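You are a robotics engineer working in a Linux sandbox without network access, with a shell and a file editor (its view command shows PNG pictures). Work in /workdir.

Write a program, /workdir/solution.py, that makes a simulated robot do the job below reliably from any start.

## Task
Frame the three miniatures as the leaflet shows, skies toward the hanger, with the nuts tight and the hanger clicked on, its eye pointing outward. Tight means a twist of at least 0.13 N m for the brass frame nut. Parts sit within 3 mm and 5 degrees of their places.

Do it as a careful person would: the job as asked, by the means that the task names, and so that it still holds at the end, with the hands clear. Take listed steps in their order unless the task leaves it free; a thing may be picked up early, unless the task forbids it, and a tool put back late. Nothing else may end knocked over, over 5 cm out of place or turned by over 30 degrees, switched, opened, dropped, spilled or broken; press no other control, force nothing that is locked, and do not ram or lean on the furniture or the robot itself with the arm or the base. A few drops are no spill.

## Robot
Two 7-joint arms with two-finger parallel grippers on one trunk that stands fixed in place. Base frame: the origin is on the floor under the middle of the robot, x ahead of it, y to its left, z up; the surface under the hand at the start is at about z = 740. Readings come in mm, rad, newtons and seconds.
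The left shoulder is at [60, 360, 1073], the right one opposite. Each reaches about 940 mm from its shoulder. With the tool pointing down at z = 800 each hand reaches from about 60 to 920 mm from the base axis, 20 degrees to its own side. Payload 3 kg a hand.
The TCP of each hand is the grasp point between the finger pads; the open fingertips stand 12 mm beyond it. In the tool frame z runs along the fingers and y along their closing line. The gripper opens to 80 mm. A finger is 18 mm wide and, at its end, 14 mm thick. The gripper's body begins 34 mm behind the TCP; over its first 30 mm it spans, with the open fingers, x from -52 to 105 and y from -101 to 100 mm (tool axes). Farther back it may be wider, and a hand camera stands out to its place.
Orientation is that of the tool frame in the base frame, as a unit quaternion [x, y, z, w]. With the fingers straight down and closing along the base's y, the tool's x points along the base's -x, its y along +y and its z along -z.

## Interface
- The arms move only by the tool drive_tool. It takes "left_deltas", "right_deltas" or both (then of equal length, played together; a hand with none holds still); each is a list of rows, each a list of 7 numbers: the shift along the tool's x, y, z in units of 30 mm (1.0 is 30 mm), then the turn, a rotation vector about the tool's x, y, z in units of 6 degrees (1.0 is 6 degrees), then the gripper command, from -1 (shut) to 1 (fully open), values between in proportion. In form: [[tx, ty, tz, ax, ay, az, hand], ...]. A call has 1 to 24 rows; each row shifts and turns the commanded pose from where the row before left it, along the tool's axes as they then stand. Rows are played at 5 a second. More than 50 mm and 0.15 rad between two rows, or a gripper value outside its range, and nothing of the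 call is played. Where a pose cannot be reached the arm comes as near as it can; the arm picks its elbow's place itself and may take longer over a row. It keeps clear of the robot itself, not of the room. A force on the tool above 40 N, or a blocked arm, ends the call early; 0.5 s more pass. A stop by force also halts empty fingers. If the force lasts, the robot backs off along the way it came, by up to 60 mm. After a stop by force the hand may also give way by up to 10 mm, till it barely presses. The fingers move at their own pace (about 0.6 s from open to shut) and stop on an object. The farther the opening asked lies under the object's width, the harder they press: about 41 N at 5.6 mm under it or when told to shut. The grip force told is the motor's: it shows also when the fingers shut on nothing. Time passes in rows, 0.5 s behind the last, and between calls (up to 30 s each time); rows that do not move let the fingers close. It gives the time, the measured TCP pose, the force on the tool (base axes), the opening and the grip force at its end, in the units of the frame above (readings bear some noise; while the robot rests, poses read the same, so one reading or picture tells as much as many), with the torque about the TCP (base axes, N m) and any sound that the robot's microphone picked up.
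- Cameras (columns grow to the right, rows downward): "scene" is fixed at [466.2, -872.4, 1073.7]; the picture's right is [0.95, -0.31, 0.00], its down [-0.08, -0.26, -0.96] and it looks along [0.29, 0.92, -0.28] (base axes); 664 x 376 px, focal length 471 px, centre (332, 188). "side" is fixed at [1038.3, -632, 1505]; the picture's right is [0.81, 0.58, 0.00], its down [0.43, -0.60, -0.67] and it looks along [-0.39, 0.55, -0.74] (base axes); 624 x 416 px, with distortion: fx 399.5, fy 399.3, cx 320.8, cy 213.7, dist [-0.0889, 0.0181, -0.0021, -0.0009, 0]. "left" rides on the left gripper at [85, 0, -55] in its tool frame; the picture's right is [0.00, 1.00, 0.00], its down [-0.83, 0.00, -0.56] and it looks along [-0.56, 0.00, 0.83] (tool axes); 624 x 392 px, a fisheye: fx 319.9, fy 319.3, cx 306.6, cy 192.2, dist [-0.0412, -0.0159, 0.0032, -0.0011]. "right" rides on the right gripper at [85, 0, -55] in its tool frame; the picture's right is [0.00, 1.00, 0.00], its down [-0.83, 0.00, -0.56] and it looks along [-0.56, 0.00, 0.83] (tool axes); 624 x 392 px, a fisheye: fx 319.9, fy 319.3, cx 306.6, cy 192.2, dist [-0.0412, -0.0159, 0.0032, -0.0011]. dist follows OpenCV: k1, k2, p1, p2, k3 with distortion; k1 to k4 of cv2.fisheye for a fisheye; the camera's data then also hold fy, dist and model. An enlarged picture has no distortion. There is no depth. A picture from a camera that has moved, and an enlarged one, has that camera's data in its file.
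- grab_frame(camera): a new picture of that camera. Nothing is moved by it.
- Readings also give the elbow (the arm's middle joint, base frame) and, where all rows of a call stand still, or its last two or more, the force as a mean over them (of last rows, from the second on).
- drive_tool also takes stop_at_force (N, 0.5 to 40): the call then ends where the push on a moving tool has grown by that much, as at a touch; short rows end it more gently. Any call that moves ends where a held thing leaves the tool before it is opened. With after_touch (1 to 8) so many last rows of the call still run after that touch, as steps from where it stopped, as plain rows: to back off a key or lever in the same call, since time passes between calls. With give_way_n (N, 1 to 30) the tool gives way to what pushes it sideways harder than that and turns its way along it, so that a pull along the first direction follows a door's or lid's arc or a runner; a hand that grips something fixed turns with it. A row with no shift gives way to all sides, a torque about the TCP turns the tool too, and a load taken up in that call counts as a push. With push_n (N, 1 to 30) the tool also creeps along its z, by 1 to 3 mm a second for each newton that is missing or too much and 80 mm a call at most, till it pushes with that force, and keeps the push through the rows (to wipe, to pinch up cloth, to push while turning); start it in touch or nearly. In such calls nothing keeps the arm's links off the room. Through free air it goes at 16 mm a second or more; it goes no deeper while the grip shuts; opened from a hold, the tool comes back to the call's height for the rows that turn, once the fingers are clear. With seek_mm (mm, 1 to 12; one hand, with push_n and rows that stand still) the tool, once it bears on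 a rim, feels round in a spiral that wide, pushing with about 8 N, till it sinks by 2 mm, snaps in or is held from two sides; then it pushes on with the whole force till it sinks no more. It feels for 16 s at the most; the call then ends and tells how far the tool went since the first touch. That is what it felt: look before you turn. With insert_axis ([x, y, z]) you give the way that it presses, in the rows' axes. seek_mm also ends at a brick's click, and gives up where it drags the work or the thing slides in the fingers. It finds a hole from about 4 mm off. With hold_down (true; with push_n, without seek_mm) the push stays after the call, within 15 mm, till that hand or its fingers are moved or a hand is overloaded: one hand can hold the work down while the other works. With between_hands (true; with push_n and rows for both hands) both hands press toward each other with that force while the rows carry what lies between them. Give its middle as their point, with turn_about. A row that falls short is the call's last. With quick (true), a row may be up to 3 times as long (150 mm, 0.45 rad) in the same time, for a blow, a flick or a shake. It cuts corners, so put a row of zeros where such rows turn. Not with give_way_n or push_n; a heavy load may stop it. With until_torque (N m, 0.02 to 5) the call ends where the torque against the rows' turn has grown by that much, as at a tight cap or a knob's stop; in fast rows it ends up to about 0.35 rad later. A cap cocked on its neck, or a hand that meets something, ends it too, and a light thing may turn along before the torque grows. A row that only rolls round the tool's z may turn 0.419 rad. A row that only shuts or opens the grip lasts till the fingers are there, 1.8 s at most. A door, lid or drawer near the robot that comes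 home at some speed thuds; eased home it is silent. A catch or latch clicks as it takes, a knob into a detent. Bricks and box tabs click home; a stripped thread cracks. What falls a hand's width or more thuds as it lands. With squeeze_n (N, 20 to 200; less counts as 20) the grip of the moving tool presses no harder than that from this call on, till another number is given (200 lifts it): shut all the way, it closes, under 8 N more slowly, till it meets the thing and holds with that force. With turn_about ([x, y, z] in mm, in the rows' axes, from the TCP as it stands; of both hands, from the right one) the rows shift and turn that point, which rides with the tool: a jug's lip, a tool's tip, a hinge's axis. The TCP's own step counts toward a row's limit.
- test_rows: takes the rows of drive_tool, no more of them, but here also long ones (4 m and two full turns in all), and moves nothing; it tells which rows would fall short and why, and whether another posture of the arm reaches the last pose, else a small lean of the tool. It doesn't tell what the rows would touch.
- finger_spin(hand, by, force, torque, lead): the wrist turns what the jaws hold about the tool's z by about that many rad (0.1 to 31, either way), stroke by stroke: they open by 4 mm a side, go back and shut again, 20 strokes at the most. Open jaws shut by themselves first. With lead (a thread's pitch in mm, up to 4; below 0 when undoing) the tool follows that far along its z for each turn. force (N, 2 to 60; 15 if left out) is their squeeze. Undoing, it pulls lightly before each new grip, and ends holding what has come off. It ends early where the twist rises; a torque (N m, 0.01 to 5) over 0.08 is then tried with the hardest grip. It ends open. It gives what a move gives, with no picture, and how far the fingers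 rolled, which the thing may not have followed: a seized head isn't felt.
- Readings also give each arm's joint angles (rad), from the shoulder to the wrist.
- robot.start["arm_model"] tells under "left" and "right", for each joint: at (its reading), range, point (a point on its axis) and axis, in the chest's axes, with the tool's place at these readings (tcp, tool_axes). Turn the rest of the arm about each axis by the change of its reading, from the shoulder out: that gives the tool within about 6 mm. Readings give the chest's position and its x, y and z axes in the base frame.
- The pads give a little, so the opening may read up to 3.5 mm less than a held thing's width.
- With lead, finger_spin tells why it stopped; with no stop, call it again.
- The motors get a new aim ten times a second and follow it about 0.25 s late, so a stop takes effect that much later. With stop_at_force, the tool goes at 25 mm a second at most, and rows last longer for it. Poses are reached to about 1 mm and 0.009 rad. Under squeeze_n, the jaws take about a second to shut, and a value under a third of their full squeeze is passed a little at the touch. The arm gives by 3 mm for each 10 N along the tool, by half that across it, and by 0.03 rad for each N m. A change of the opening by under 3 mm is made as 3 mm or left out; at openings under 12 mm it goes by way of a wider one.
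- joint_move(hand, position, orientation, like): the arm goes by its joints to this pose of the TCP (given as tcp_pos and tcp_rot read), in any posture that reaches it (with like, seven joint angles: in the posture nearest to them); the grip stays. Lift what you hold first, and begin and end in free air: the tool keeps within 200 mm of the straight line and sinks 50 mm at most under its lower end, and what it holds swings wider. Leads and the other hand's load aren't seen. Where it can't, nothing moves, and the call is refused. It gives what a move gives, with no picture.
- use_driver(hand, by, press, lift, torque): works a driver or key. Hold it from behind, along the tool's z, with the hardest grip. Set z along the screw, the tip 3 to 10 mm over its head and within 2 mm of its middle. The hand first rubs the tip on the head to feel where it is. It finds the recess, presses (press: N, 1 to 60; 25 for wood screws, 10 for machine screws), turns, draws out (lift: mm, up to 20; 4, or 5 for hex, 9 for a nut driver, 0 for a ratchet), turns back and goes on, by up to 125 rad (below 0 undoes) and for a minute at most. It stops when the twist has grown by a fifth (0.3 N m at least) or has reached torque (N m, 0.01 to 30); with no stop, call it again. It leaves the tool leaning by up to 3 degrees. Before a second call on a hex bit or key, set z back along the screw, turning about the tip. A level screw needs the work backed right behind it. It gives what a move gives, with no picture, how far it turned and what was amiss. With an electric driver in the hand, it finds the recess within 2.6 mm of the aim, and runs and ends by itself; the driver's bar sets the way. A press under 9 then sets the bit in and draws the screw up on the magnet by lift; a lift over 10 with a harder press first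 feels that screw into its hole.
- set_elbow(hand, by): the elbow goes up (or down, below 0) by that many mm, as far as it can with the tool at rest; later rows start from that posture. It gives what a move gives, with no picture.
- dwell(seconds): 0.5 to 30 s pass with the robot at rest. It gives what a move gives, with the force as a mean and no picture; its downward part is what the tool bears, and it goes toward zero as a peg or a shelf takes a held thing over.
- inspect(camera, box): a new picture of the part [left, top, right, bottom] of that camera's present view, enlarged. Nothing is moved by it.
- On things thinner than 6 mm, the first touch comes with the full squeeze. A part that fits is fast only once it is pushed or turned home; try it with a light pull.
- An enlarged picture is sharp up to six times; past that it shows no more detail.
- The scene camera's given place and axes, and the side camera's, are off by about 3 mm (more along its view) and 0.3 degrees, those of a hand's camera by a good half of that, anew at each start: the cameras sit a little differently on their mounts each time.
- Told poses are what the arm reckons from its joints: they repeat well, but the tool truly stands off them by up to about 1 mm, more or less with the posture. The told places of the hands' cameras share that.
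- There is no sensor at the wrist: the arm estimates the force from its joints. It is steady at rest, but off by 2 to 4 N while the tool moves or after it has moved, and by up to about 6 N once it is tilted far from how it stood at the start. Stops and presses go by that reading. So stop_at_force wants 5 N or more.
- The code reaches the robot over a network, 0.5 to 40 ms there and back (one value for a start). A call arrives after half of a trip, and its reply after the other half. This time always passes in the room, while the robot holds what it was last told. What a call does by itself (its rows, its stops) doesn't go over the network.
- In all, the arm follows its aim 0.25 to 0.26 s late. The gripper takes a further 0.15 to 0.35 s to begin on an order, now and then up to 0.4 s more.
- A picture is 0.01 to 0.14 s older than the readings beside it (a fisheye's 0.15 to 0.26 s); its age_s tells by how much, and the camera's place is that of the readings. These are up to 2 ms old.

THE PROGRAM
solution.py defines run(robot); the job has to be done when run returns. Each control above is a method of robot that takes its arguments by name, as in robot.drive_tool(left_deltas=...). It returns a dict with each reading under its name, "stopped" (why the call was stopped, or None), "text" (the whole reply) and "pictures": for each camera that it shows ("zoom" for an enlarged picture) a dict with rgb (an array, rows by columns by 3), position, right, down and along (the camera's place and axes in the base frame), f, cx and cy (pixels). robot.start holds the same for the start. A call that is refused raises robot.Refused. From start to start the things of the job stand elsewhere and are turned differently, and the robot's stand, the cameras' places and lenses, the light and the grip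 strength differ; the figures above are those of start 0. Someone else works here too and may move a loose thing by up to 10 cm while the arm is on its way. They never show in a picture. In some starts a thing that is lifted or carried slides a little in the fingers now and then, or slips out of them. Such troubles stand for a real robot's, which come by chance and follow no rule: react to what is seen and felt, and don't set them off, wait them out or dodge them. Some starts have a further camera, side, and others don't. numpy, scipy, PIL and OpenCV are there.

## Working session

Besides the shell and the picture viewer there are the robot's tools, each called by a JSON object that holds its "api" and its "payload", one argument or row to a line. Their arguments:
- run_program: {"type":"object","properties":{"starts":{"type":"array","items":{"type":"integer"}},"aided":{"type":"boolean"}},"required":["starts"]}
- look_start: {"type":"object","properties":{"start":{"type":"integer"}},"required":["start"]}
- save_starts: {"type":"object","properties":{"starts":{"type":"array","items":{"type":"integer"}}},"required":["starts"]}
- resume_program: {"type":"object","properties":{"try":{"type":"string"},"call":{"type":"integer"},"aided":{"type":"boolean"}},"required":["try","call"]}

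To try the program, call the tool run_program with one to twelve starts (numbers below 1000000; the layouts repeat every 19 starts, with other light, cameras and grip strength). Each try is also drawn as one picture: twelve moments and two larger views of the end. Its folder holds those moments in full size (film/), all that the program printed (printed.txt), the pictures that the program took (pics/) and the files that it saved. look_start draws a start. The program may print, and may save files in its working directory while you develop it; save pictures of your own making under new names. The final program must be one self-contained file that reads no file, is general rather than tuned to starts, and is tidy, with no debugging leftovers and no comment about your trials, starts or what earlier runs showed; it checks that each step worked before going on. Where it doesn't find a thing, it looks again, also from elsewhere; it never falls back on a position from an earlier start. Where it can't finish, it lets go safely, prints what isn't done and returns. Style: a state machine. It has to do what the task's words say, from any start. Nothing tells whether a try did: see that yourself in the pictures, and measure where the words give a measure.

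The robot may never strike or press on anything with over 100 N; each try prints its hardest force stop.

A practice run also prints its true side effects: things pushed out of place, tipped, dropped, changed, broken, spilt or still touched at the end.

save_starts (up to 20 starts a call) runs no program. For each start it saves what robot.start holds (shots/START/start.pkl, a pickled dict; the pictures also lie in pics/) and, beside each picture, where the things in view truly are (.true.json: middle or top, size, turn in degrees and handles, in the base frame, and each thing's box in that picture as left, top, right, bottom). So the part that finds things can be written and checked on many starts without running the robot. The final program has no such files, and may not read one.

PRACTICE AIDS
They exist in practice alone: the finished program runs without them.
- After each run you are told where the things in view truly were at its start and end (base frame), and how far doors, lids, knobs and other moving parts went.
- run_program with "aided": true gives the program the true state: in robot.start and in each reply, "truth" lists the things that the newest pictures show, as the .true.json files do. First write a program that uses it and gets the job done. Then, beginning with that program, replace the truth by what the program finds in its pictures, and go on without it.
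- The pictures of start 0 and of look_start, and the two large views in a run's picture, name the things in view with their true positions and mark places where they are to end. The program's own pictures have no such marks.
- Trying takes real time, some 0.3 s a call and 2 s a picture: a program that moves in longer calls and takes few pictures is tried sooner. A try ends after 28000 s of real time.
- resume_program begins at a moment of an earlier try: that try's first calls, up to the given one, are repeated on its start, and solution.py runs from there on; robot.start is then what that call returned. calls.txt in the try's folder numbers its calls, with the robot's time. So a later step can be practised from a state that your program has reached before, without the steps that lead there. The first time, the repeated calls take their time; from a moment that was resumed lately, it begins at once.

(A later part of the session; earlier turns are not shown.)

```bash
cd /workdir && sed -n 200,440p src/d_finding.py; cat src/e_arm.py
```

```text
    """For each of the kind's swatches, how much the tints look like it."""
    return [np.exp(-0.5 * tint_miss(tints, tint) ** 2) for _, tint in kind.swatches]


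def haziness(view, pose):
    """The share of a pane's rim across which the colours change as glass changes them."""
    rim, inward = PANE.shape.points, np.cross((0, 0, 1), PANE.shape.tangents) * (1.2 + 2 / view.scale_at(pose[:3, 3]))
    inside, outside = (view.colours(moved(pose, rim + step)) for step in (inward, -inward))
    seen, expected, shown = inside - outside, haze_of(view, outside), view.shows(moved(pose, rim - inward))
    hazy = (agreement(seen, expected) > 0.5) & (np.ptp(seen - expected, axis=1) < 18)
    return (hazy & shown).sum() / (shown.sum() + 1)


def paleness(view, pose):
    """How even the colours are on a pane's face, at the least and mostly; glass lets no stark contrast through."""
    face = grid(np.arange(-36, 36, 0.7), np.arange(-24, 24, 0.7), 3.0)
    rgb, near = sample(view.image, view.project(moved(pose, face))) + 5, np.ones((7, 7))
    return np.percentile(cv2.erode(rgb.min(axis=2), near) / cv2.dilate(rgb.max(axis=2), near), (1.5, 50))


def is_glazed(view, seat):
    """Whether a pane lies in a pocket: its edges hardly show there, but it pales the miniature."""
    return view.shows(moved(seat, 0.9 * PANE.skin + (0, 0, 1))).mean() > 0.95 and paleness(view, seat)[0] > 0.33


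def unlikeness(view, kind, pose):
    """How far the colours at that pose are from those of that kind; under 1 they agree."""
    if kind is PANE:
        least, usual = paleness(view, pose)
        return max(0, 0.8 - haziness(view, pose)) + max(0, 0.8 - usual) + 14 * max(0, 0.42 - least)
    patch = grid(*[np.linspace(-0.1, 0.1, 5) * min(kind.radius, 35)] * 2, 0.0).reshape(-1, 3)
    patches = [(moved(pose, patch + point), tint) for point, tint in kind.swatches]
    return np.mean([tint_miss(np.median(tint_of(view.colours(points)), axis=0) - view.table_tint, tint)
                    for points, tint in patches if view.shows(points).mean() > 0.5] or 1)


def heading_of(dx, dy, count=HEADINGS):
    return np.rint(np.arctan2(dy, dx) * (HEADINGS / np.pi)).astype(int) % count


class Backdrop:
    """What the known things account for: the room that they fill, and their edges in a view."""

    def __init__(self, view, things, leaflet):
        self.view, self.things = view, things
        points = np.concatenate([moved(thing.pose, thing.kind.skin) for thing in things])
        self.tops = np.maximum(self.relief(points), RACK_TOP)
        self.floor = cv2.erode(self.relief(np.r_[points, leaflet]), np.ones((15, 15)))

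    @staticmethod
    def relief(points):
        heights = np.full(TopView.points.shape[:2], TABLE)
        np.maximum.at(heights, TopView.cells(points), points[:, 2])
        return cv2.dilate(heights, np.ones((9, 9)))

    def edges(self):
        """For each heading, the pixels where a known edge runs that way."""
        view, edges = self.view, np.zeros((HEADINGS, *self.view.size[::-1]), np.uint8)
        for thing in self.things:
            spans = np.multiply((7, 7, 0, 0, 0, thing.kind.swing), 0.3 if thing.eye is None else 1)
            fit = find_pose(view, thing.kind.shape, thing.pose, spans, (2, 2, 2, 0.5, 0.5, thing.kind.swing))
            scale = view.scale_at(thing.middle)
            for u, v, across, along in fit.marks if fit.support > 0.5 else ():
                ends = [np.int32((u + way * along + 0.5, v - way * across + 0.5)) for way in (-2 * scale, 2 * scale)]
                for heading in heading_of(along, -across) + np.array([-1, 0, 1]):
                    cv2.line(edges[heading % HEADINGS], *ends, 1, max(4, int(1.3 * scale)))
        return edges

    def merit(self, kind, fit):
        """The fit's merit, less what speaks against it: it sinks into things, floats, or has no edges of its own."""
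        points = moved(fit.pose, kind.skin)
        cells, leeway = TopView.cells(points), 2 + 2 / self.view.scale_at(points[0]) + 40 / kind.radius
        misplaced = max(np.percentile(self.floor[cells] - points[:, 2], 98), (points[:, 2] - self.tops[cells]).min())
        u, v, across, along = fit.marks.T
        known = self.edges[heading_of(along, -across), np.int32(v + 0.5), np.int32(u + 0.5)].sum() / (len(u) + 1)
        borrowed = max(0, known - 0.45) + (0.4 - haziness(self.view, fit.pose) if kind is PANE else 0)
        self.last = misplaced - leeway, haziness(self.view, fit.pose) if kind is PANE else known  # DEV
        return merit_of(self.view, kind, fit) - 0.04 * max(0, misplaced - leeway) - 0.35 * borrowed


class Search:
    """Looks for a thing that may lie anyhow: poses are drawn at random, and the likeliest are
    bettered in small steps until their edges lie on those of the picture."""
    POINTS = 36

    def __init__(self, backdrop, kind, centre, radius):
        self.backdrop, self.view, self.kind, self.centre, self.radius = backdrop, backdrop.view, kind, centre, radius
        self.random = np.random.default_rng(0)
        self.tops = cv2.dilate(backdrop.tops, np.ones((int(kind.radius),) * 2))
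        shape, (low, high) = kind.shape, kind.shape.bounds(0)
        self.middle, self.half = (low + high) / 2, (high - low) / 2
        self.sights = Rotation.random(150, 0).apply((0, 0, 1))
        chosen = []
        for sight in self.sights:
            seen = facing(shape, self.middle + 300 * sight)
            chosen.append(some_of(balanced(np.cross(shape.tangents, sight) * seen[:, None]), self.POINTS))
        patches = np.reshape([point for point, _ in kind.swatches], (-1, 3))
        self.points = np.float32([(np.r_[shape.points[some], patches] - self.middle).T for some in chosen])
        self.tangents = np.float32([shape.tangents[some].T for some in chosen])

    def edge_distances(self, length):
        """For each heading, how far the pixels are from an edge of that length that runs that way: from
        any such edge, and from one that no known thing accounts for. A pane's edges run round it."""
        x, y = np.meshgrid(*[np.arange(-length // 2, length // 2 + 1)] * 2)
        image, haze, strengths, hazes = self.view.image, haze_of(self.view, self.view.image), [], []
        for angle in np.arange(HEADINGS) * np.pi / HEADINGS:
            cos, sin = np.float32([np.cos(angle), np.sin(angle)])
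            line = np.exp(-(x * sin - y * cos) ** 2 - (x * x + y * y) * 4 / length ** 2)
            slope = cv2.filter2D(self.view.slopes[0] * sin - self.view.slopes[1] * cos, -1, line / line.sum())
            strengths.append(np.linalg.norm(slope / (image + 20), axis=2))
            hazes.append(agreement(3.5 * slope, haze, glare=3))
        edges, known = strengths > 0.75 * cv2.dilate(np.max(strengths, axis=0), np.ones((3, 3))), self.backdrop.edges
        if self.kind is PANE:
            edges = np.concatenate([edges & (np.multiply(hazes, side) > 0.6) for side in (1, -1)])
            known = np.r_[known, known]
        else:
            edges &= np.greater(strengths, 0.02)
        return np.minimum([[cv2.distanceTransform(np.uint8(layer), cv2.DIST_L2, 3) for layer in layers]
                           for layers in (~edges, ~edges | known)], 999)

    def scores(self, nearness, likeness, turns, places):
        """How well the poses, given in the camera's axes, lie on the maps of edges and colours."""
        lens, (width, height) = self.view.picture, self.view.size
        turns, places = np.float32(turns), np.float32(places)
        sights = (np.einsum("nij,ni->nj", turns, -places) @ np.float32(self.sights.T)).argmax(axis=1)
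        points = turns @ self.points[sights] + places[..., None]
        (x, y, z), (dx, dy, dz) = points.swapaxes(0, 1), (turns @ self.tangents[sights]).swapaxes(0, 1)
        x, y, count = x / z, y / z, self.POINTS
        headings = heading_of(dx - x[:, :count] * dz, dy - y[:, :count] * dz, len(nearness))
        columns = np.clip(x * lens["f"] + lens["cx"], 0, width - 1).astype(int)
        rows = np.clip(y * lens["f"] + lens["cy"], 0, height - 1).astype(int)
        edges = nearness[headings, rows[:, :count], columns[:, :count]].mean(axis=1)
        colours = sum(like[rows[:, k], columns[:, k]] / len(likeness) for k, like in enumerate(likeness, count))
        return edges + 0.4 * colours - self.doubts(turns, places, points[..., ::6])

    def doubts(self, turns, places, points):
        """How much speaks against poses: that they sink into things, float, or are seen edge on."""
        up, faces = self.view.pose[2, :3], self.half.min() / self.half
        points, middles = moved(self.view.pose, points.swapaxes(1, 2).reshape(-1, 3)), moved(self.view.pose, places)
        sunk = (self.backdrop.floor[TopView.cells(points)] - points[:, 2]).reshape(len(turns), -1).max(axis=1)
        lowest = middles[:, 2] - np.abs(up @ turns) @ self.half
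        misplaced = np.max([sunk, TABLE - lowest, lowest - self.tops[TopView.cells(middles)]], axis=0)
        area = np.abs(np.einsum("nij,ni->nj", turns, places)) @ faces / np.linalg.norm(places, axis=1)
        return 0.03 * np.maximum(0, misplaced - 4) + (area < 0.45)

    def draw(self, count):
        """Random poses on the table or on what lies there, in the camera's axes."""
        shares = self.random.uniform(-1, 1, (count, 6))
        shares[:, 1:4] *= self.random.choice([0, 0.5, 1, 1], (count, 3))
        turns = Rotation.from_euler("ZYX", shares[:, :3] * (180, *self.kind.tumble[::-1]), degrees=True).as_matrix()
        places = self.centre + self.radius * shares[:, :2:-1]
        floor, tops = (heights[TopView.cells(places)] for heights in (self.backdrop.floor, self.tops))
        places[:, 2] = np.maximum(floor + self.half.min(), TABLE + np.abs(turns[:, 2]) @ self.half)
        places[:, 2] += np.minimum(tops - floor, 25) * np.abs(shares[:, 3])
        back = inverse(self.view.pose)
        return back[:3, :3] @ turns, moved(back, places)

    def vary(self, turns, places, step):
        levers = np.maximum(np.sqrt(self.half @ self.half - self.half ** 2), 15)
        turned = Rotation.from_rotvec(self.random.normal(size=places.shape) * step / levers).as_matrix()
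        depth = self.random.normal(size=(len(places), 1)) * step * min(0.006, 0.4 / self.kind.radius)
        return turns @ turned, places * (1 + depth) + self.random.normal(size=places.shape) * step / 2

    def poses(self):
        """The likeliest poses within the radius of the centre, with their scores."""
        scale, coarse = self.view.scale_at(self.centre), min(5, self.kind.radius / 5)
        distances = self.edge_distances(2 * int(scale * coarse))
        colours = likenesses(tint_of(self.view.image) - self.view.table_tint, self.kind)
        turns, places = self.draw(int(np.clip(600 * (self.radius / coarse) ** 2, 8e4, 8e5)))
        for blur, count in zip(np.geomspace(coarse, 0.7, 4), (1500, 500, 150, 40)):
            anywhere, unknown = np.exp(-0.5 * (distances / np.float32(blur * scale)) ** 2)
            nearness = np.float32([near - 0.5 * cv2.blur(near, (int(8 * blur * scale),) * 2)
                                   for near in np.maximum(0.5 * anywhere, unknown)])
            nearness[:, [0, -1]] = nearness[..., [0, -1]] = 0.1
            maps = nearness, [cv2.blur(like, (int(blur * scale) + 1,) * 2) for like in colours]
            scores = np.concatenate([self.scores(*maps, turns[k:k + 5000], places[k:k + 5000])
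                                     for k in range(0, len(turns), 5000)])
            best = self.distinct(turns, places, scores)[:count]
            turns, places, scores = turns[best], places[best], scores[best]
            for step in np.geomspace(blur, blur / 4, 60):
                new_turns, new_places = self.vary(turns, places, step)
                new_scores = self.scores(*maps, new_turns, new_places)
                better = new_scores > scores
                turns[better], places[better] = new_turns[better], new_places[better]
                scores[better] = new_scores[better]
        for index in self.distinct(turns, places, scores):
            pose = shift(*places[index])
            pose[:3, :3] = turns[index]
            yield self.view.pose @ pose @ shift(*-self.middle), scores[index]

    def distinct(self, turns, places, scores):
        """The indices of the poses from the best down, less those that are much like a better one."""
        order = np.argsort(-scores)[:20000]
        cells = np.c_[20 * places[order, :2] / places[order, 2:], turns[order, :, 2]] * 21 / np.sqrt(self.radius)
        return order[np.sort(np.unique(np.rint(cells), axis=0, return_index=True)[1])]


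def merit_of(view, kind, fit):
    """How well edges and colours bear out a fit; 1 at the most."""
    shown = view.shows(moved(fit.pose, kind.shape.points)).mean()
    return fit.support * min(1, 0.35 + shown) - 0.25 * max(0, unlikeness(view, kind, fit.pose) - 0.7)


def sightings(backdrop, kind, centre, radius, guesses=()):
    """Things that lie as guessed, or anyhow within the radius of the centre, as (merit, pose), the likeliest first."""
    found = []
    for pose, score in [*Search(backdrop, kind, centre, radius).poses(), *((guess, 0.5) for guess in guesses)]:
        fit = fit_pose(backdrop.view, kind.shape, pose, (2, 2, 2, 4, 4, kind.swing))
        found.append((score, backdrop.merit(kind, fit), fit.pose))
    return [sighting[1:] for sighting in sorted(found, key=lambda sighting: -sum(sighting[:2]))]


def examine(backdrop, thing):
    """How surely a close view shows the thing, and its pose; it may lie on something, or lean on it."""
    view, kind = backdrop.view, thing.kind
    eye = view.eye if thing.eye is None else thing.eye

    def guesses():
        spans = (7, 7, 5, 0, 0, 1.2 * kind.swing)
        yield from ((thing.pose @ turn(z=yaw), spans) for yaw in range(0, 360, 45 if kind is HANGER else 360))
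        yield from ((at_height(thing.pose, eye, z), spans) for z in (TABLE + 2, RACK_TOP))
        yield from ((pose, (2, 2, 5, 0, 0, 0)) for _, pose in sightings(backdrop, kind, thing.middle, 25)[:6])

    best, pose = 0, thing.pose
    for guess, spans in guesses():
        fit = find_pose(view, kind.shape, guess, spans, (3, 3, 2, 3, 3, kind.swing))
        merit = merit_of(view, kind, fit)
        if thing.astray or merit < kind.sure:
            merit = backdrop.merit(kind, fit)
        if merit > best + 0.03 and not is_among(Thing(kind, fit.pose), backdrop.things):
            best, pose = merit, fit.pose
        if best > kind.sure + 0.1 * thing.astray:
            break
    log("examine", kind.name, best, (inverse(thing.pose) @ pose)[:3, 3], pose[:3, 3], tip_of(pose))  # DEV
    if kind.radius * np.radians(tip_of(pose)) < 1.2:
        pose = fit_pose(view, kind.shape, levelled(pose), (1, 1, 1, 0, 0, kind.swing)).pose
    alike = [pose @ turn(z=yaw) for yaw in range(0, 360, kind.period or 1)]
    return best, min(alike, key=lambda pose: np.linalg.norm(pose - thing.pose))


# ------------------------------------------------------------------ an arm

class Setback(Exception):
    """A step went wrong; the job goes on from a fresh look, for the lost thing if there is one."""

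    def __init__(self, reason, lost=None):
        super().__init__(reason)
        self.lost = lost


@dataclass
class Load:
    kind: Kind
    pose: np.ndarray  # in the tool's axes
    gap: float        # between the fingers that hold it


class Arm:
    """One arm with its gripper and camera. The aim is the pose last commanded."""
    WRIST, WRIST_OFFSET = 207, 88

    def __init__(self, robot, name):
        start = robot.start
        self.robot, self.name, self.side = robot, name, 1 if name == "left" else -1
        self.shoulder = start["chest position"] + np.dot(start["arm_model"][name]["point"][0], start["chest axes"])
        self.load = self.table_tint = None
        self.heard = ""
        self.read(start)
        self.aim, self.opening = self.pose, OPEN
        self.lens = start["pictures"][name]
        self.mount, self.mount_error = inverse(self.pose) @ camera_pose(self.lens), np.eye(4)
        self.parking = tool_pose(420, 530 * self.side, TABLE + 260)

    def read(self, reply):
        self.pose = shift(*reply[f"{self.name}_tcp_pos"])
        self.pose[:3, :3] = Rotation.from_quat(reply[f"{self.name}_tcp_rot"]).as_matrix()
        self.gap, self.time = reply[f"{self.name}_finger_gap"], reply["time"]
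        self.joints = np.degrees(reply[f"{self.name}_joint angles"])
        self.force, self.torque = np.array(reply[f"{self.name}_ft_force"]), reply[f"{self.name}_torque"]
        self.heard += "".join(line for line in reply["text"].splitlines() if line.startswith("heard"))
        self.stopped = reply["stopped"] or ""
        if "now the measured one" in self.stopped:
            self.aim = self.pose
        if self.load and ("left the tool" in self.stopped or self.gap < self.load.gap - 8):
            lost, self.load, self.aim = Thing(self.load.kind, self.pose @ self.load.pose), None, self.pose
            raise Setback(f"the {lost.kind.name} slipped out of the fingers", lost)

    # reach

    def stretch(self, pose):
        """The distance from the shoulder to the wrist; the straight arm spans 719."""
        offset = moved(inverse(pose), self.shoulder)
        return np.hypot(offset[2] + self.WRIST, np.hypot(*offset[:2]) - self.WRIST_OFFSET)

    def easy_yaw(self, pose):
        """The yaw that leaves the last joint in the middle of its range."""
        x, y, _ = pose[:3, 3] - self.shoulder
        return np.degrees(np.arctan2(y, x)) - 45 * self.side

    def reaches(self, pose, spare):
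        return (230 < self.stretch(pose) < 716 - spare and self.side * pose[1, 3] > spare - 290
                and abs(wrapped(yaw_of(pose) - self.easy_yaw(pose))) < 154 - spare)

    def within_reach(self, pose):
        """The pose, drawn toward the shoulder if the arm is too short for it."""
        way = (self.shoulder - pose[:3, 3])[:2]
        return shift(*way / np.hypot(*way) * 1.2 * max(0, self.stretch(pose) - 708)) @ pose

    def effort(self, pose):
        return 0.15 * max(0, self.stretch(pose) - 650) + 0.02 * abs(wrapped(yaw_of(pose) - self.easy_yaw(pose)))

    def coordinates(self, pose, roll):
        """Place, lean and yaw of a pose; of all turns of that yaw, the one nearest to the roll."""
        axis = np.cross(pose[:3, 2], (0, 0, 1))
        lean = axis * lean_of(pose) / (np.linalg.norm(axis) + 1e-9)
        near = self.easy_yaw(pose) + roll
        return np.array([*pose[:3, 3], *lean[:2], near + wrapped(yaw_of(turn(*-lean) @ pose) - near)])

    def path(self, start, goal, step):
        """The poses, one to a row, on the straight way between two poses."""
        turning = abs(wrapped(yaw_of(goal) - yaw_of(start))) > 3
        first = self.coordinates(start, self.side * (self.joints[6] + 45))
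        last = self.coordinates(goal, 0 if turning else first[5] - self.easy_yaw(goal))
        way = last - first
        rows = int(max(np.linalg.norm(way[:3]) / step, (np.hypot(*way[3:5]) + abs(way[5])) / 8)) + 1
        return [shift(*c[:3]) @ turn(*c[3:5]) @ turn(z=c[5]) @ FINGERS_DOWN
                for c in np.linspace(first, last, rows + 1)[1:]]

    # motion

    def play(self, poses, **options):
        """Drive through the poses; tells whether nothing stopped the arm."""
        for first in range(0, len(poses), 24):
            rows = []
            for pose in poses[first:first + 24]:
                step, self.aim = inverse(self.aim) @ pose, pose
                rows.append(np.r_[step[:3, 3] / 30, rotation_vector(step) / 6, 2 * self.opening / OPEN - 1].tolist())
            self.read(self.robot.drive_tool(**{f"{self.name}_deltas": rows}, **options))
            if self.stopped:
                return False
        return True

    def is_at(self, pose, distance, angle):
        miss = inverse(pose) @ self.pose
        return np.linalg.norm(miss[:3, 3]) < distance and np.linalg.norm(rotation_vector(miss)) < angle

    def move(self, *goals, step=35):
        """Go through free air by way of the goals, and come to rest at the last."""
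        poses = [pose for leg in zip((self.aim, *goals), goals) for pose in self.path(*leg, step)]
        if self.play(poses + poses[-1:] * 2) and not self.is_at(goals[-1], 2.5, 1.2):
            self.aim = self.pose
            self.play(self.path(self.aim, goals[-1], step) + poses[-1:] * 2)
        if self.stopped or not self.is_at(goals[-1], 12, 4):
            self.aim = self.pose
            raise Setback(f"the {self.name} arm fell short of its goal ({self.stopped or 'out of reach'})")

    def settle(self, goal, tolerance):
        """Come down on the goal in small hops, until the joints' friction is made up for."""
        self.move(shift(z=6) @ goal, shift(z=2) @ goal, goal)
        for attempt in range(10):
            miss, twist = self.pose[:3, 3] - goal[:3, 3], wrapped(yaw_of(self.pose) - yaw_of(goal))
            lever = self.load.kind.radius if self.load else 30
            if max(*np.abs(miss[:2]), min(lever, 76) * np.radians(abs(twist))) < tolerance * (1 + attempt / 8):
                break
            self.aim = shift(*goal[:3, 3] + 0.7 * miss) @ turn(z=0.7 * twist) @ shift(*-goal[:3, 3]) @ goal
            aside = shift(0, 3, 5) @ goal @ turn(z=1.5)
            self.play([aside, aside, shift(z=2) @ goal, goal, goal, goal])
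        log("settle", attempt, miss, twist)  # DEV

    def lower(self, z, step, force=5):
        """Go straight down to that height, or until the hand meets something; tells if it did."""
        for _ in range(3):
            start, before = self.aim, self.pose[2, 3]
            poses = self.path(start, shift(z=z - before) @ start, step)
            if not self.play(poses + poses[-1:], stop_at_force=force):
                asked = "as much as was asked" in self.stopped
                self.aim = shift(z=self.pose[2, 3] - start[2, 3]) @ start if asked else self.pose
                return True
            if self.pose[2, 3] < z + 0.25:
                break
        is_held_up = self.pose[2, 3] > z + 0.7
        if is_held_up:
            self.aim = shift(z=self.pose[2, 3] - self.aim[2, 3]) @ self.aim
        return is_held_up

    def jiggle(self):
        """Slide the load to and fro along the tool's x, under a light push."""
        pressed = shift(z=-2) @ self.aim
        self.play([pressed @ shift(x) for x in (0, 1, 2, 2, 2, 0, -1, -2, -2, -2, 0)] + [self.aim] * 2)

    def lift(self):
        """Go straight up, gently at first."""
        self.move(*(shift(z=z) @ self.aim for z in (3, 8, 18)), self.within_reach(shift(z=30) @ self.aim), step=20)

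    def winding(self):
        """How far the upper arm has twisted, move by move; toward a right angle it loses reach."""
        return abs(self.joints[2])

    def unwind(self):
        if self.winding() > 35:
            pose = {"position": self.aim[:3, 3].tolist(),
                    "orientation": Rotation.from_matrix(self.aim[:3, :3]).as_quat().tolist()}
            with contextlib.suppress(self.robot.Refused):
                like = list(self.robot.start[f"{self.name}_joint angles"])
                self.read(self.robot.joint_move(hand=self.name, like=like, **pose))
            log("unwind", self.joints)  # DEV

    def grip(self, opening):
        self.opening = min(opening, OPEN)
        self.play([self.aim] * 2)

    def spin(self, **options):
        self.load = None
        self.read(self.robot.finger_spin(hand=self.name, **options))
        self.aim, self.opening = self.pose, self.gap

    def twist_on(self):
        self.play([self.aim @ turn(z=5)] * 2)
        return self.torque[2]

    def wring(self, enough):
        """Turn a knob with the hardest grip, till its twist is enough or the fingers have slid round
        it; gives the twist that it withstood, over what is read while the open fingers turn."""
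        opening, idle, twists = self.opening, np.mean([self.twist_on() for _ in range(5)]), [0.0] * 3
        self.grip(0)
        while len(twists) < 23 and np.mean(sorted(twists)[-3:]) < enough:
            twists.append(self.twist_on() - idle)
        self.grip(opening)
        log("wring", np.mean(sorted(twists)[-3:]), len(twists) - 3, np.mean(twists[3:]), idle)  # DEV
        return np.mean(sorted(twists)[-3:])

    # sight

    def picture(self, points=None):
        """The camera's whole picture, or the part of it that holds the points, enlarged."""
        if points is None:
            return self.robot.grab_frame(camera=self.name)["pictures"][self.name]
        rays = moved(inverse(self.pose @ self.mount @ self.mount_error), points)
        slopes = np.clip(rays[:, :2] / np.maximum(rays[:, 2:], 10), -1.2, 1.2)
        frame = [(x, y, 1) for y in (slopes[:, 1].min(), slopes[:, 1].max())
                 for x in (slopes[:, 0].min(), slopes[:, 0].max())]
        (us, vs), (height, width, _) = fisheye_pixels(np.array(frame), self.lens).T, self.lens["rgb"].shape
        part = max(*us[::2], 0), max(*vs[:2], 0), min(*us[1::2], width), min(*vs[2:], height)
        return self.robot.inspect(camera=self.name, box=[round(edge) for edge in part])["pictures"]["zoom"]

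    def look(self, points=None):
        picture = self.picture(points)
        return View(picture, camera_pose(picture) @ self.mount_error, [(self.pose, hand_blockers(self.gap))],
                    self.table_tint)

    def calibrate(self):
        """Find how the camera sits on its mount from where it sees the fingers; tells if it did."""
        view = View(self.picture(moved(self.pose, corners(box(20, 120, (-25, 14))))), self.mount)
        fit = find_pose(view, finger_shape(self.gap), np.eye(4), (6, 6, 6, 0, 0, 0), (2, 2, 2, 0.2, 0.2, 0.2))
        log("calibrate", self.name, fit.support, fit.pose[:3, 3], rotation_vector(fit.pose))  # DEV
        if fit.support > 0.7:
            self.mount_error = inverse(fit.pose @ self.mount) @ self.mount
        return fit.support > 0.7
```

```bash
cd /workdir && cat src/f_planning.py; cat dev/hside.py; cat dev/build.sh; cat dev/e15.py
```

```text
# ------------------------------------------------------------------ what lies where

def frame_with(seated, add):
    """The frame as far as it is built; add is Shape.joined or Shape.covered."""
    shape, swatches = FRAME.shape, FRAME.swatches
    for kind, seat in seated:
        if kind not in FLATS:
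            shape, swatches = add(shape, kind.shape, seat), FRAME.swatches[-2:]
    return replace(FRAME, shape=shape, swatches=swatches)


class Scene:
    """What is known of the table: the frame, the parts in it, the loose ones and the free room."""

    def __init__(self):
        self.frame = self.rack = self.room = self.clutter = self.leaflet = None
        self.seated, self.loose, self.doubted = [], [], []

    def parts(self, but=None):
        return [thing for thing in self.seated_things() + self.loose if thing is not but]

    def seated_things(self):
        return [Thing(kind, self.frame.pose @ seat) for kind, seat in self.seated]

    def update(self, top, wanted):
        """Take in a new view of the whole table, on which the wanted kinds of parts should lie."""
        frames = top.find([frame_with(self.seated, Shape.joined)])
        if not frames:
            raise Setback("the frame is not to be seen")
        self.frame, self.loose = replace(frames[0], kind=FRAME), [thing for thing in self.loose if thing.eye is None]
        missing = Counter(wanted) - Counter(thing.kind for thing in self.loose)
        self.loose += top.find(list(missing.elements()), self.parts(), self.doubted)
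        log("survey", frames[0].merit, *[(t.kind.name[:4], *np.round(t.pose[:3, 3]).astype(int).tolist(), round(yaw_of(t.pose)), round(float(getattr(t, "merit", 9)), 2)) for t in frames + self.loose])  # DEV
        if not self.rack:
            self.note_fixtures(top)

    def note_fixtures(self, top):
        """Take in what stays as it is: the rack, the bare table, what else stands on it, and the leaflet."""
        self.rack = top.rack_under([thing for thing in self.loose if thing.kind in FLATS])
        table = top.bare.copy()
        for thing in self.loose:
            if thing.kind not in FLATS:
                rows, columns = top.cells(moved(thing.pose, corners(thing.kind.shape.bounds(14))))
                cv2.fillConvexPoly(table, cv2.convexHull(np.c_[columns, rows]), 1)
        self.room = cv2.distanceTransform(np.pad(table[1:-1, 1:-1], 1), cv2.DIST_L2, 3) * top.PITCH
        self.clutter = top.points[::4, ::4][table[::4, ::4] == 0] - (0, 0, 2)
        # What hides the far part of the table is taken to be the leaflet, which leans back.
        columns = np.flatnonzero(table.any(axis=0))[::7]
        rows = grey_closing(len(table) - 1 - table[::-1, columns].argmax(axis=0), 13)
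        feet = [top.points[row, column, :2] for row, column in zip(rows, columns)
                if row + 6 < len(table) and top.source[row + 6, column] >= 0]
        self.leaflet = np.reshape([(x + back, y + aside, TABLE + 1.75 * back) for x, y in feet
                                   for back in range(0, 160, 6) for aside in (-15, 15)], (-1, 3))

    def obstacles(self, but=None):
        """Points on all that a hand could run into, but for one loose part."""
        things = [self.frame, self.rack, *self.parts(but)]
        return np.concatenate([self.leaflet, *(moved(thing.pose, thing.kind.skin) for thing in things)])

    def blockers(self, margin=0.0):
        """The frame and the parts in it, as they stand in the way of a view."""
        return [(thing.pose, np.add(thing.kind.shape.solids, [[-margin], [margin]]))
                for thing in (self.frame, *self.seated_things()) if thing.kind is not PANE]

    def backdrop(self, view, but=None):
        view.blockers += self.blockers(margin=-1)
        return Backdrop(view, [self.frame, self.rack, *self.parts(but)], self.leaflet)

    def room_at(self, points):
        """How far the bare table stretches round each of the points."""
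        return self.room[TopView.cells(points)]


def touches(pose, solids, points, margin):
    """Whether the boxes at that pose come nearer to one of the points than the margin."""
    local, solids = moved(inverse(pose), points), np.add(solids, [[-margin], [margin]])
    local = local[((local > solids[:, 0].min(axis=0)) & (local < solids[:, 1].max(axis=0))).all(axis=1)]
    return any(((local > low) & (local < high)).all(axis=1).any() for low, high in solids)


def hand_fits(tool, gap, obstacles, margin):
    """Whether the hand has room to come down; its fingertips may reach what the gripped thing lies on."""
    lowest = tool[2, 3] + (HAND_BODY * tool[2, :3]).min(axis=1).sum(axis=1).min()
    solids = hand_solids(gap, tip=FINGERTIP - 1.2 - max(margin, 0))
    heights = (0, 10, 20) if lean_of(tool) > 2 else (0,)
    return lowest > TABLE + 4 and not any(touches(shift(z=z) @ tool, solids, obstacles, margin) for z in heights)


def opening_for(tool, width, obstacles, margin):
    """How far the fingers have room to open round a thing of that width; 0 if they have none."""
    openings = (min(width + play, OPEN) for play in range(12, 2, -1))
    return next((opening for opening in openings if hand_fits(tool, opening, obstacles, margin)), 0)


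# ------------------------------------------------------------------ planning

@dataclass
class Grip:
    pose: np.ndarray  # of the tool, in the thing's axes
    width: float
    cost: float
    shove: np.ndarray = None  # how far the shut fingers slide the thing, instead of taking it


@dataclass
class Pick:
    arm: Arm
    thing: Thing
    grip: Grip

    @property
    def tool(self):
        return self.thing.pose @ self.grip.pose


def grip_at(x, y, tips, yaw, tilt, width, cost=0):
    """The grip whose pads bear on the thing at x, y and reach down to the height of tips."""
    cos, sin = np.cos(np.radians(tilt)), abs(np.sin(np.radians(tilt)))
    back = FINGERTIP + (6.5 * sin - 5) / cos
    return Grip(tool_pose(x, y, tips + 5, yaw, tilt) @ shift(z=-back), width, cost + abs(tilt))


def either_way(values):
    return sorted({sign * value for value in values for sign in (1, -1)})


def grips_on(kind, tilts):
    return [grip_at(slide, 0, kind.tips, yaw, tilt, kind.width, abs(slide) / 3) for slide in either_way(kind.slides)
            for yaw in range(0, 360, 15 if kind is NUT else 180) for tilt in either_way(tilts)]


def is_tumbled(thing):
    return tip_of(thing.pose) > 58 and max(thing.kind.tumble) > 90


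def is_steep(thing):
    return tip_of(thing.pose) > 20 and not is_tumbled(thing)


def nearer_level(thing, grip):
    """The grip turned so that it closes nearly level, with neither finger higher on the thing."""
    roll = np.clip(np.degrees((thing.pose @ grip.pose)[2, 1]), -17, 17)
    deeper = grip.width / 2 * abs(np.sin(np.radians(roll)))
    return Grip(grip.pose @ shift(z=10) @ turn(x=roll) @ shift(z=deeper - 10), grip.width, grip.cost + abs(roll))


def grips_to_fetch(thing):
    """Grips that will do for carrying a part to a handier place."""
    kind = thing.kind
    if is_tumbled(thing):
        return grips_to_right(thing)
    grips = grips_on(kind, LONG_REACH[:3] if kind in FLATS else LONG_REACH)
    if thing.astray and kind.radius > 40:
        slides = either_way([0.25 * kind.radius, 0.5 * kind.radius])
        grips += [Grip(shift(slide) @ grip.pose, grip.width, grip.cost + abs(slide) / 2)
                  for slide in slides for grip in grips]
    for tilt in either_way(LONG_REACH):
        if kind is BAR:
            grips += [grip_at(0, 0, 12.5, yaw, tilt, 70.5, 15) for yaw in (90, -90)]
        if kind is HANGER:
            grips += [grip_at(0, 0, 4, yaw, tilt, kind.width, 5) for yaw in range(15, 360, 30)]
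    grips += [nearer_level(thing, grip) for grip in grips if roll_of(thing.pose @ grip.pose) > 3]
    return [grip for grip in grips if roll_of(thing.pose @ grip.pose) < 10 + 3 * kind.tips]


def grips_to_right(thing):
    """Grips on a part that lies on its side or its top; they cost what a swing leaves undone."""
    kind, grips = thing.kind, []
    if kind is NUT:
        axis = np.degrees(np.arctan2(thing.pose[1, 2], thing.pose[0, 2]))
        yaws = axis + np.arange(0, 360, 15 if tip_of(thing.pose) > 160 else 180)
    else:
        yaws = [yaw_of(thing.pose @ turn(z=yaw)) for yaw in (90, -90)]
    lowest = moved(thing.pose, kind.skin)[:, 2].min()
    for yaw, tilt in itertools.product(yaws, SWING):
        for point, width in PIVOTS[kind]:
            x, y, z = moved(thing.pose, point)
            tool = grip_at(x, y, max(z - 7, lowest + 1.5), yaw, tilt, width).pose
            pose = inverse(thing.pose) @ shift(*6 * tool[:2, 2]) @ tool
            if not touches(pose, hand_solids(width + 3), kind.skin, 0.3):
                grips.append(Grip(pose, width, tip_of(resting(kind, pose))))
                break
    return grips


def resting(kind, grip):
    """The pose, over the origin of a table, in which a level grip puts a part down nearest to upright."""
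    tools = [tool_pose(0, 0, 0, tilt=tilt) for tilt in range(SWING[0], SWING[-1] + 1)]
    tool = max(tools, key=lambda tool: tool[2, :3] @ grip[2, :3])
    pose = tool @ inverse(grip)
    points = np.r_[moved(pose, kind.skin), moved(tool, corners(box(13, 0, (0, FINGERTIP - 1))))]
    return shift(*-pose[:2, 3], -points[:, 2].min()) @ pose


def settled(pose):
    """How a part that is let go on the table comes to lie."""
    return lying(*pose[:2, 3], TABLE, yaw_of(pose)) if tip_of(pose) < 45 else pose


class Planner:
    """Chooses which hand takes which thing, how it grips it and where it puts it."""

    def __init__(self, scene, arms):
        self.scene, self.arms = scene, arms

    def admits(self, tool, gap, obstacles, margin):
        return hand_fits(tool, gap, obstacles, margin) and not touches(tool, HAND_BODY, self.scene.clutter, 3)

    def seating(self, arm, grip, steps, spare):
        """The easiest of the steps for a part in that grip, as (cost, step, turn of the part)."""
        kinds = [kind for kind, _ in steps]
        stray = next((thing for thing in self.scene.loose if thing.astray and thing.kind in kinds), None)
        obstacles, options = self.scene.obstacles(but=stray), []
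        for step in steps:
            kind, seat = step
            for yaw in range(0, 360, kind.period or 30):
                tool = self.scene.frame.pose @ seat @ turn(z=yaw) @ grip
                if arm.reaches(tool, spare):
                    options.append((arm.effort(tool), step, yaw, tool))
        for cost, step, yaw, tool in sorted(options, key=lambda option: option[0]):
            rolls = range(0, 360, 20) if step[0] is NUT else [0]
            if (hand_fits(tool, step[0].width + 5, obstacles, 0.3 if spare > 10 else -2) and not any(
                    touches(tool @ turn(z=roll), HAND_BODY, self.scene.leaflet, spare / 3) for roll in rolls)):
                return cost, step, yaw
        return None

    def ways_to_seat(self, steps, spare=18):
        """All (cost, arm, grip) with which one of the steps, which take like parts, can be done."""
        kind = steps[0][0]
        for arm, grip in itertools.product(self.arms, grips_on(kind, kind.tilts)):
            seating = self.seating(arm, grip.pose, steps, spare)
            if seating:
                yield grip.cost + seating[0], arm, grip

    def ways_with(self, grips):
        return [(grip.cost, arm, grip) for arm in self.arms for grip in grips]

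    def pick(self, things, ways, margin, spare, shunned=()):
        """The easiest of the ways to take one of the things, away from tool poses that failed."""
        options = []
        for thing, (cost, arm, grip) in itertools.product(things, ways):
            pick = Pick(arm, thing, grip)
            if arm.reaches(pick.tool, spare):
                cost += arm.effort(pick.tool) + 2 * roll_of(pick.tool) + apart(thing.pose, self.scene.frame.pose) / 10
                cost += sum(30 if np.abs(tool - pick.tool)[:3, :3].max() < 0.4 else 15
                            for tool in shunned if apart(tool, pick.tool) < 9)
                options.append((cost, pick))
        obstacles = {thing: self.scene.obstacles(but=thing) for thing in things}
        for _, pick in sorted(options, key=lambda option: option[0]):
            if self.admits(pick.tool, min(pick.grip.width + 3, OPEN), obstacles[pick.thing], margin):
                return pick
        return None

    def spot(self, arm, kind, grip, now, ways, keep_free):
        """The tool's pose for putting a part down on a bare place near where the tool is now; if there
        are ways to seat the part, on a place from where that can go on."""
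        obstacles, rest = np.r_[self.scene.obstacles(), keep_free], resting(kind, grip.pose)
        footprint = np.r_[kind.shape.points[::4], moved(grip.pose, corners(box(18, grip.width + 36, 0)))]
        places = grid(np.arange(320, 800, 14), np.arange(-650, 780, 14), TABLE).reshape(-1, 3)
        places = places[self.scene.room_at(places) > 20]
        reach = [np.hypot(*(places - other.shoulder)[:, :2].T) for other in {arm, *(way[1] for way in ways)}]
        costs = np.maximum(np.max(reach, axis=0), 660) + 0.4 * np.hypot(*(places - now[:3, 3])[:, :2].T)
        options = [(cost + yaw ** 2 / 60, place, yaw) for cost, place in zip(costs, places)
                   for yaw in range(-150, 181, 30)]
        for _, place, yaw in sorted(options, key=lambda option: option[0]):
            pose = lying(*place, yaw_of(now) + yaw) @ rest
            if (self.scene.room_at(moved(pose, footprint)).min() > 10
                    and arm.reaches(pose @ grip.pose, 15)
                    and not touches(pose, [kind.shape.bounds(0)], obstacles, 11)
                    and self.admits(pose @ grip.pose, grip.width + 12, obstacles, -2.5)
                    and (not ways or self.is_handy(Thing(kind, settled(pose)), ways))):
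                return pose @ grip.pose
        return None

    def is_handy(self, thing, ways):
        if is_tumbled(thing):
            ways = self.ways_with([grip for grip in grips_to_right(thing) if grip.cost < tip_of(thing.pose) - 60])
        return self.pick([thing], ways, margin=3, spare=16) is not None

    def way_to_shove(self, thing):
        """A part that hangs in a pocket goes into it, a steep one up onto what it leans on, any other
        to where it is least hemmed in."""
        frame = self.scene.frame.pose
        if thing.kind in FLATS and abs(wrapped(yaw_of(thing.pose) - yaw_of(frame), 180)) < 10:
            for way in (frame @ shift(y=y) - thing.pose for y in POCKETS):
                if np.hypot(*way[:2, 3]) < 14:
                    return 1.5 * way[:2, 3]
        if is_steep(thing):
            return -30 * thing.pose[:2, 2] / np.hypot(*thing.pose[:2, 2])
        low, high = thing.kind.shape.bounds(0)
        floor = moved(thing.pose, thing.kind.skin)[:, 2].min()
        around = np.r_[self.scene.obstacles(but=thing), self.scene.clutter]
        around = around[around[:, 2] > floor + 2]

        def crowding(way):
            points = moved(inverse(shift(*way) @ thing.pose), around)
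            return np.exp(-np.linalg.norm(points - np.clip(points, low, high), axis=1) / 10).sum()

        return min((25 * turn(z=yaw)[:2, 0] for yaw in range(0, 360, 30)), key=crowding)

    def grips_to_shove(self, thing):
        """The shut fingers on top of a part, to slide it along."""
        points, way = moved(thing.pose, thing.kind.skin), self.way_to_shove(thing)
        top = points[:, 2].max()
        x, y, _ = points[points[:, 2] > top - 5].mean(axis=0) if is_steep(thing) else thing.middle
        grips = [grip_at(x, y, top, yaw_of(thing.pose) + yaw, tilt, 0) for yaw in range(0, 360, 90) for tilt in SWING]
        return [Grip(inverse(thing.pose) @ grip.pose, 0, grip.cost, way) for grip in grips]

    def lane(self, steps):
        """Points on the way along which the frame has yet to be drawn."""
        return np.concatenate([moved(shift(-way) @ self.scene.frame.pose, FRAME.shape.points[::3])
                               for way in np.linspace(0, 1.15 * self.distance_to_draw(steps), 5)])

    def distance_to_draw(self, steps):
        """How much nearer the frame has to come for all the steps to be within reach."""
        scene, distance = copy.copy(self.scene), 0
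        scene.loose = []
        for step in steps:
            while distance < 300 and not any(Planner(scene, self.arms).ways_to_seat([step])):
                distance += 5
                scene.frame = Thing(FRAME, shift(-distance) @ self.scene.frame.pose)
        return distance + 12 if distance else 0

    def room_to_draw(self, distance):
        """How far, up to that distance, the frame can be drawn and leave a finger's room, and what stops it."""
        for way in range(15, distance + 5, 5):
            for thing in self.scene.loose:
                points = moved(thing.pose, thing.kind.shape.points)
                if touches(shift(-way - 18) @ self.scene.frame.pose, FRAME.shape.solids, points, 3):
                    return way - 5, thing
        return distance, None

    def grips_on_frame(self, handles):
        """The frame is taken by an end wall, or by a seated part of a kind that may serve as a handle."""
        bars = [seat[1, 3] for kind, seat in self.scene.seated if kind is BAR]
        grips = [grip_at(-12, y, 15, yaw, tilt, 13.5, 13) for y in (130.2, -130.2) for yaw in (0, 180)
                 for tilt in either_way(LONG_REACH) if all(abs(y - bar) > 30 for bar in bars)]
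        return grips + [Grip(seat @ grip.pose, grip.width, grip.cost + 2 * abs(seat[1, 3]))
                        for kind, seat in self.scene.seated if kind in handles
                        for grip in grips_on(kind, LONG_REACH)]

    def is_ready_for_bars(self, steps):
        """Whether the frame can stay where it is while bars keep the fingers from its end walls."""
        rails = [step for step in steps if step[0] is RAIL]
        return any(self.ways_to_seat(rails)) and all(any(self.ways_to_seat([step])) for step in steps[:BAR.count])
exec(open('dev/x.py').read())
r='023_start13'
OBS=[]
for n,s,vs,nx in states(r):
    if s=='look' and vs and 30<n<215:
        v=W(r,vs[-1]); j=JOB(r,nx); t=j.pick.thing
        P=t.pose
        if n==121: P=JOB(r,134,'plan').pick.thing.pose
        OBS.append((n,v,P,j))
#!/bin/bash
# build.sh [extra files]: practice build; build.sh final: clean build
cd /workdir
if [ "$1" = final ]; then cat src/*.py | grep -v '# DEV$' > solution.py; else cat src/*.py dev/wrap.py "$@" > solution.py; fi
python3 -c "import ast;ast.parse(open('/workdir/solution.py').read())"; wc -l solution.py
# hanger only, with a turn injected before and after the press
import random
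_st = {'n': 0, 'after': 0}
def hook(job, state):
    if state.__name__ == 'plan' and len(job.steps) > 1:
        job.steps = job.steps[-1:]
        random.seed(int(job.scene.frame.pose[0, 3] * 100))
    if state.__name__ == 'insert' and not _st['n']:
        _st['n'] = random.choice([-1, 1]) * random.uniform(5, 22); log('INJECT turn', _st['n'])
        job.target = job.target @ turn(z=_st['n'])
    if state.__name__ == 'straighten' and job.is_pressed and not _st['after']:
        _st['after'] = 1; log('INJECT after'); job.pick.thing.pose = job.pick.thing.pose @ turn(z=6)
```

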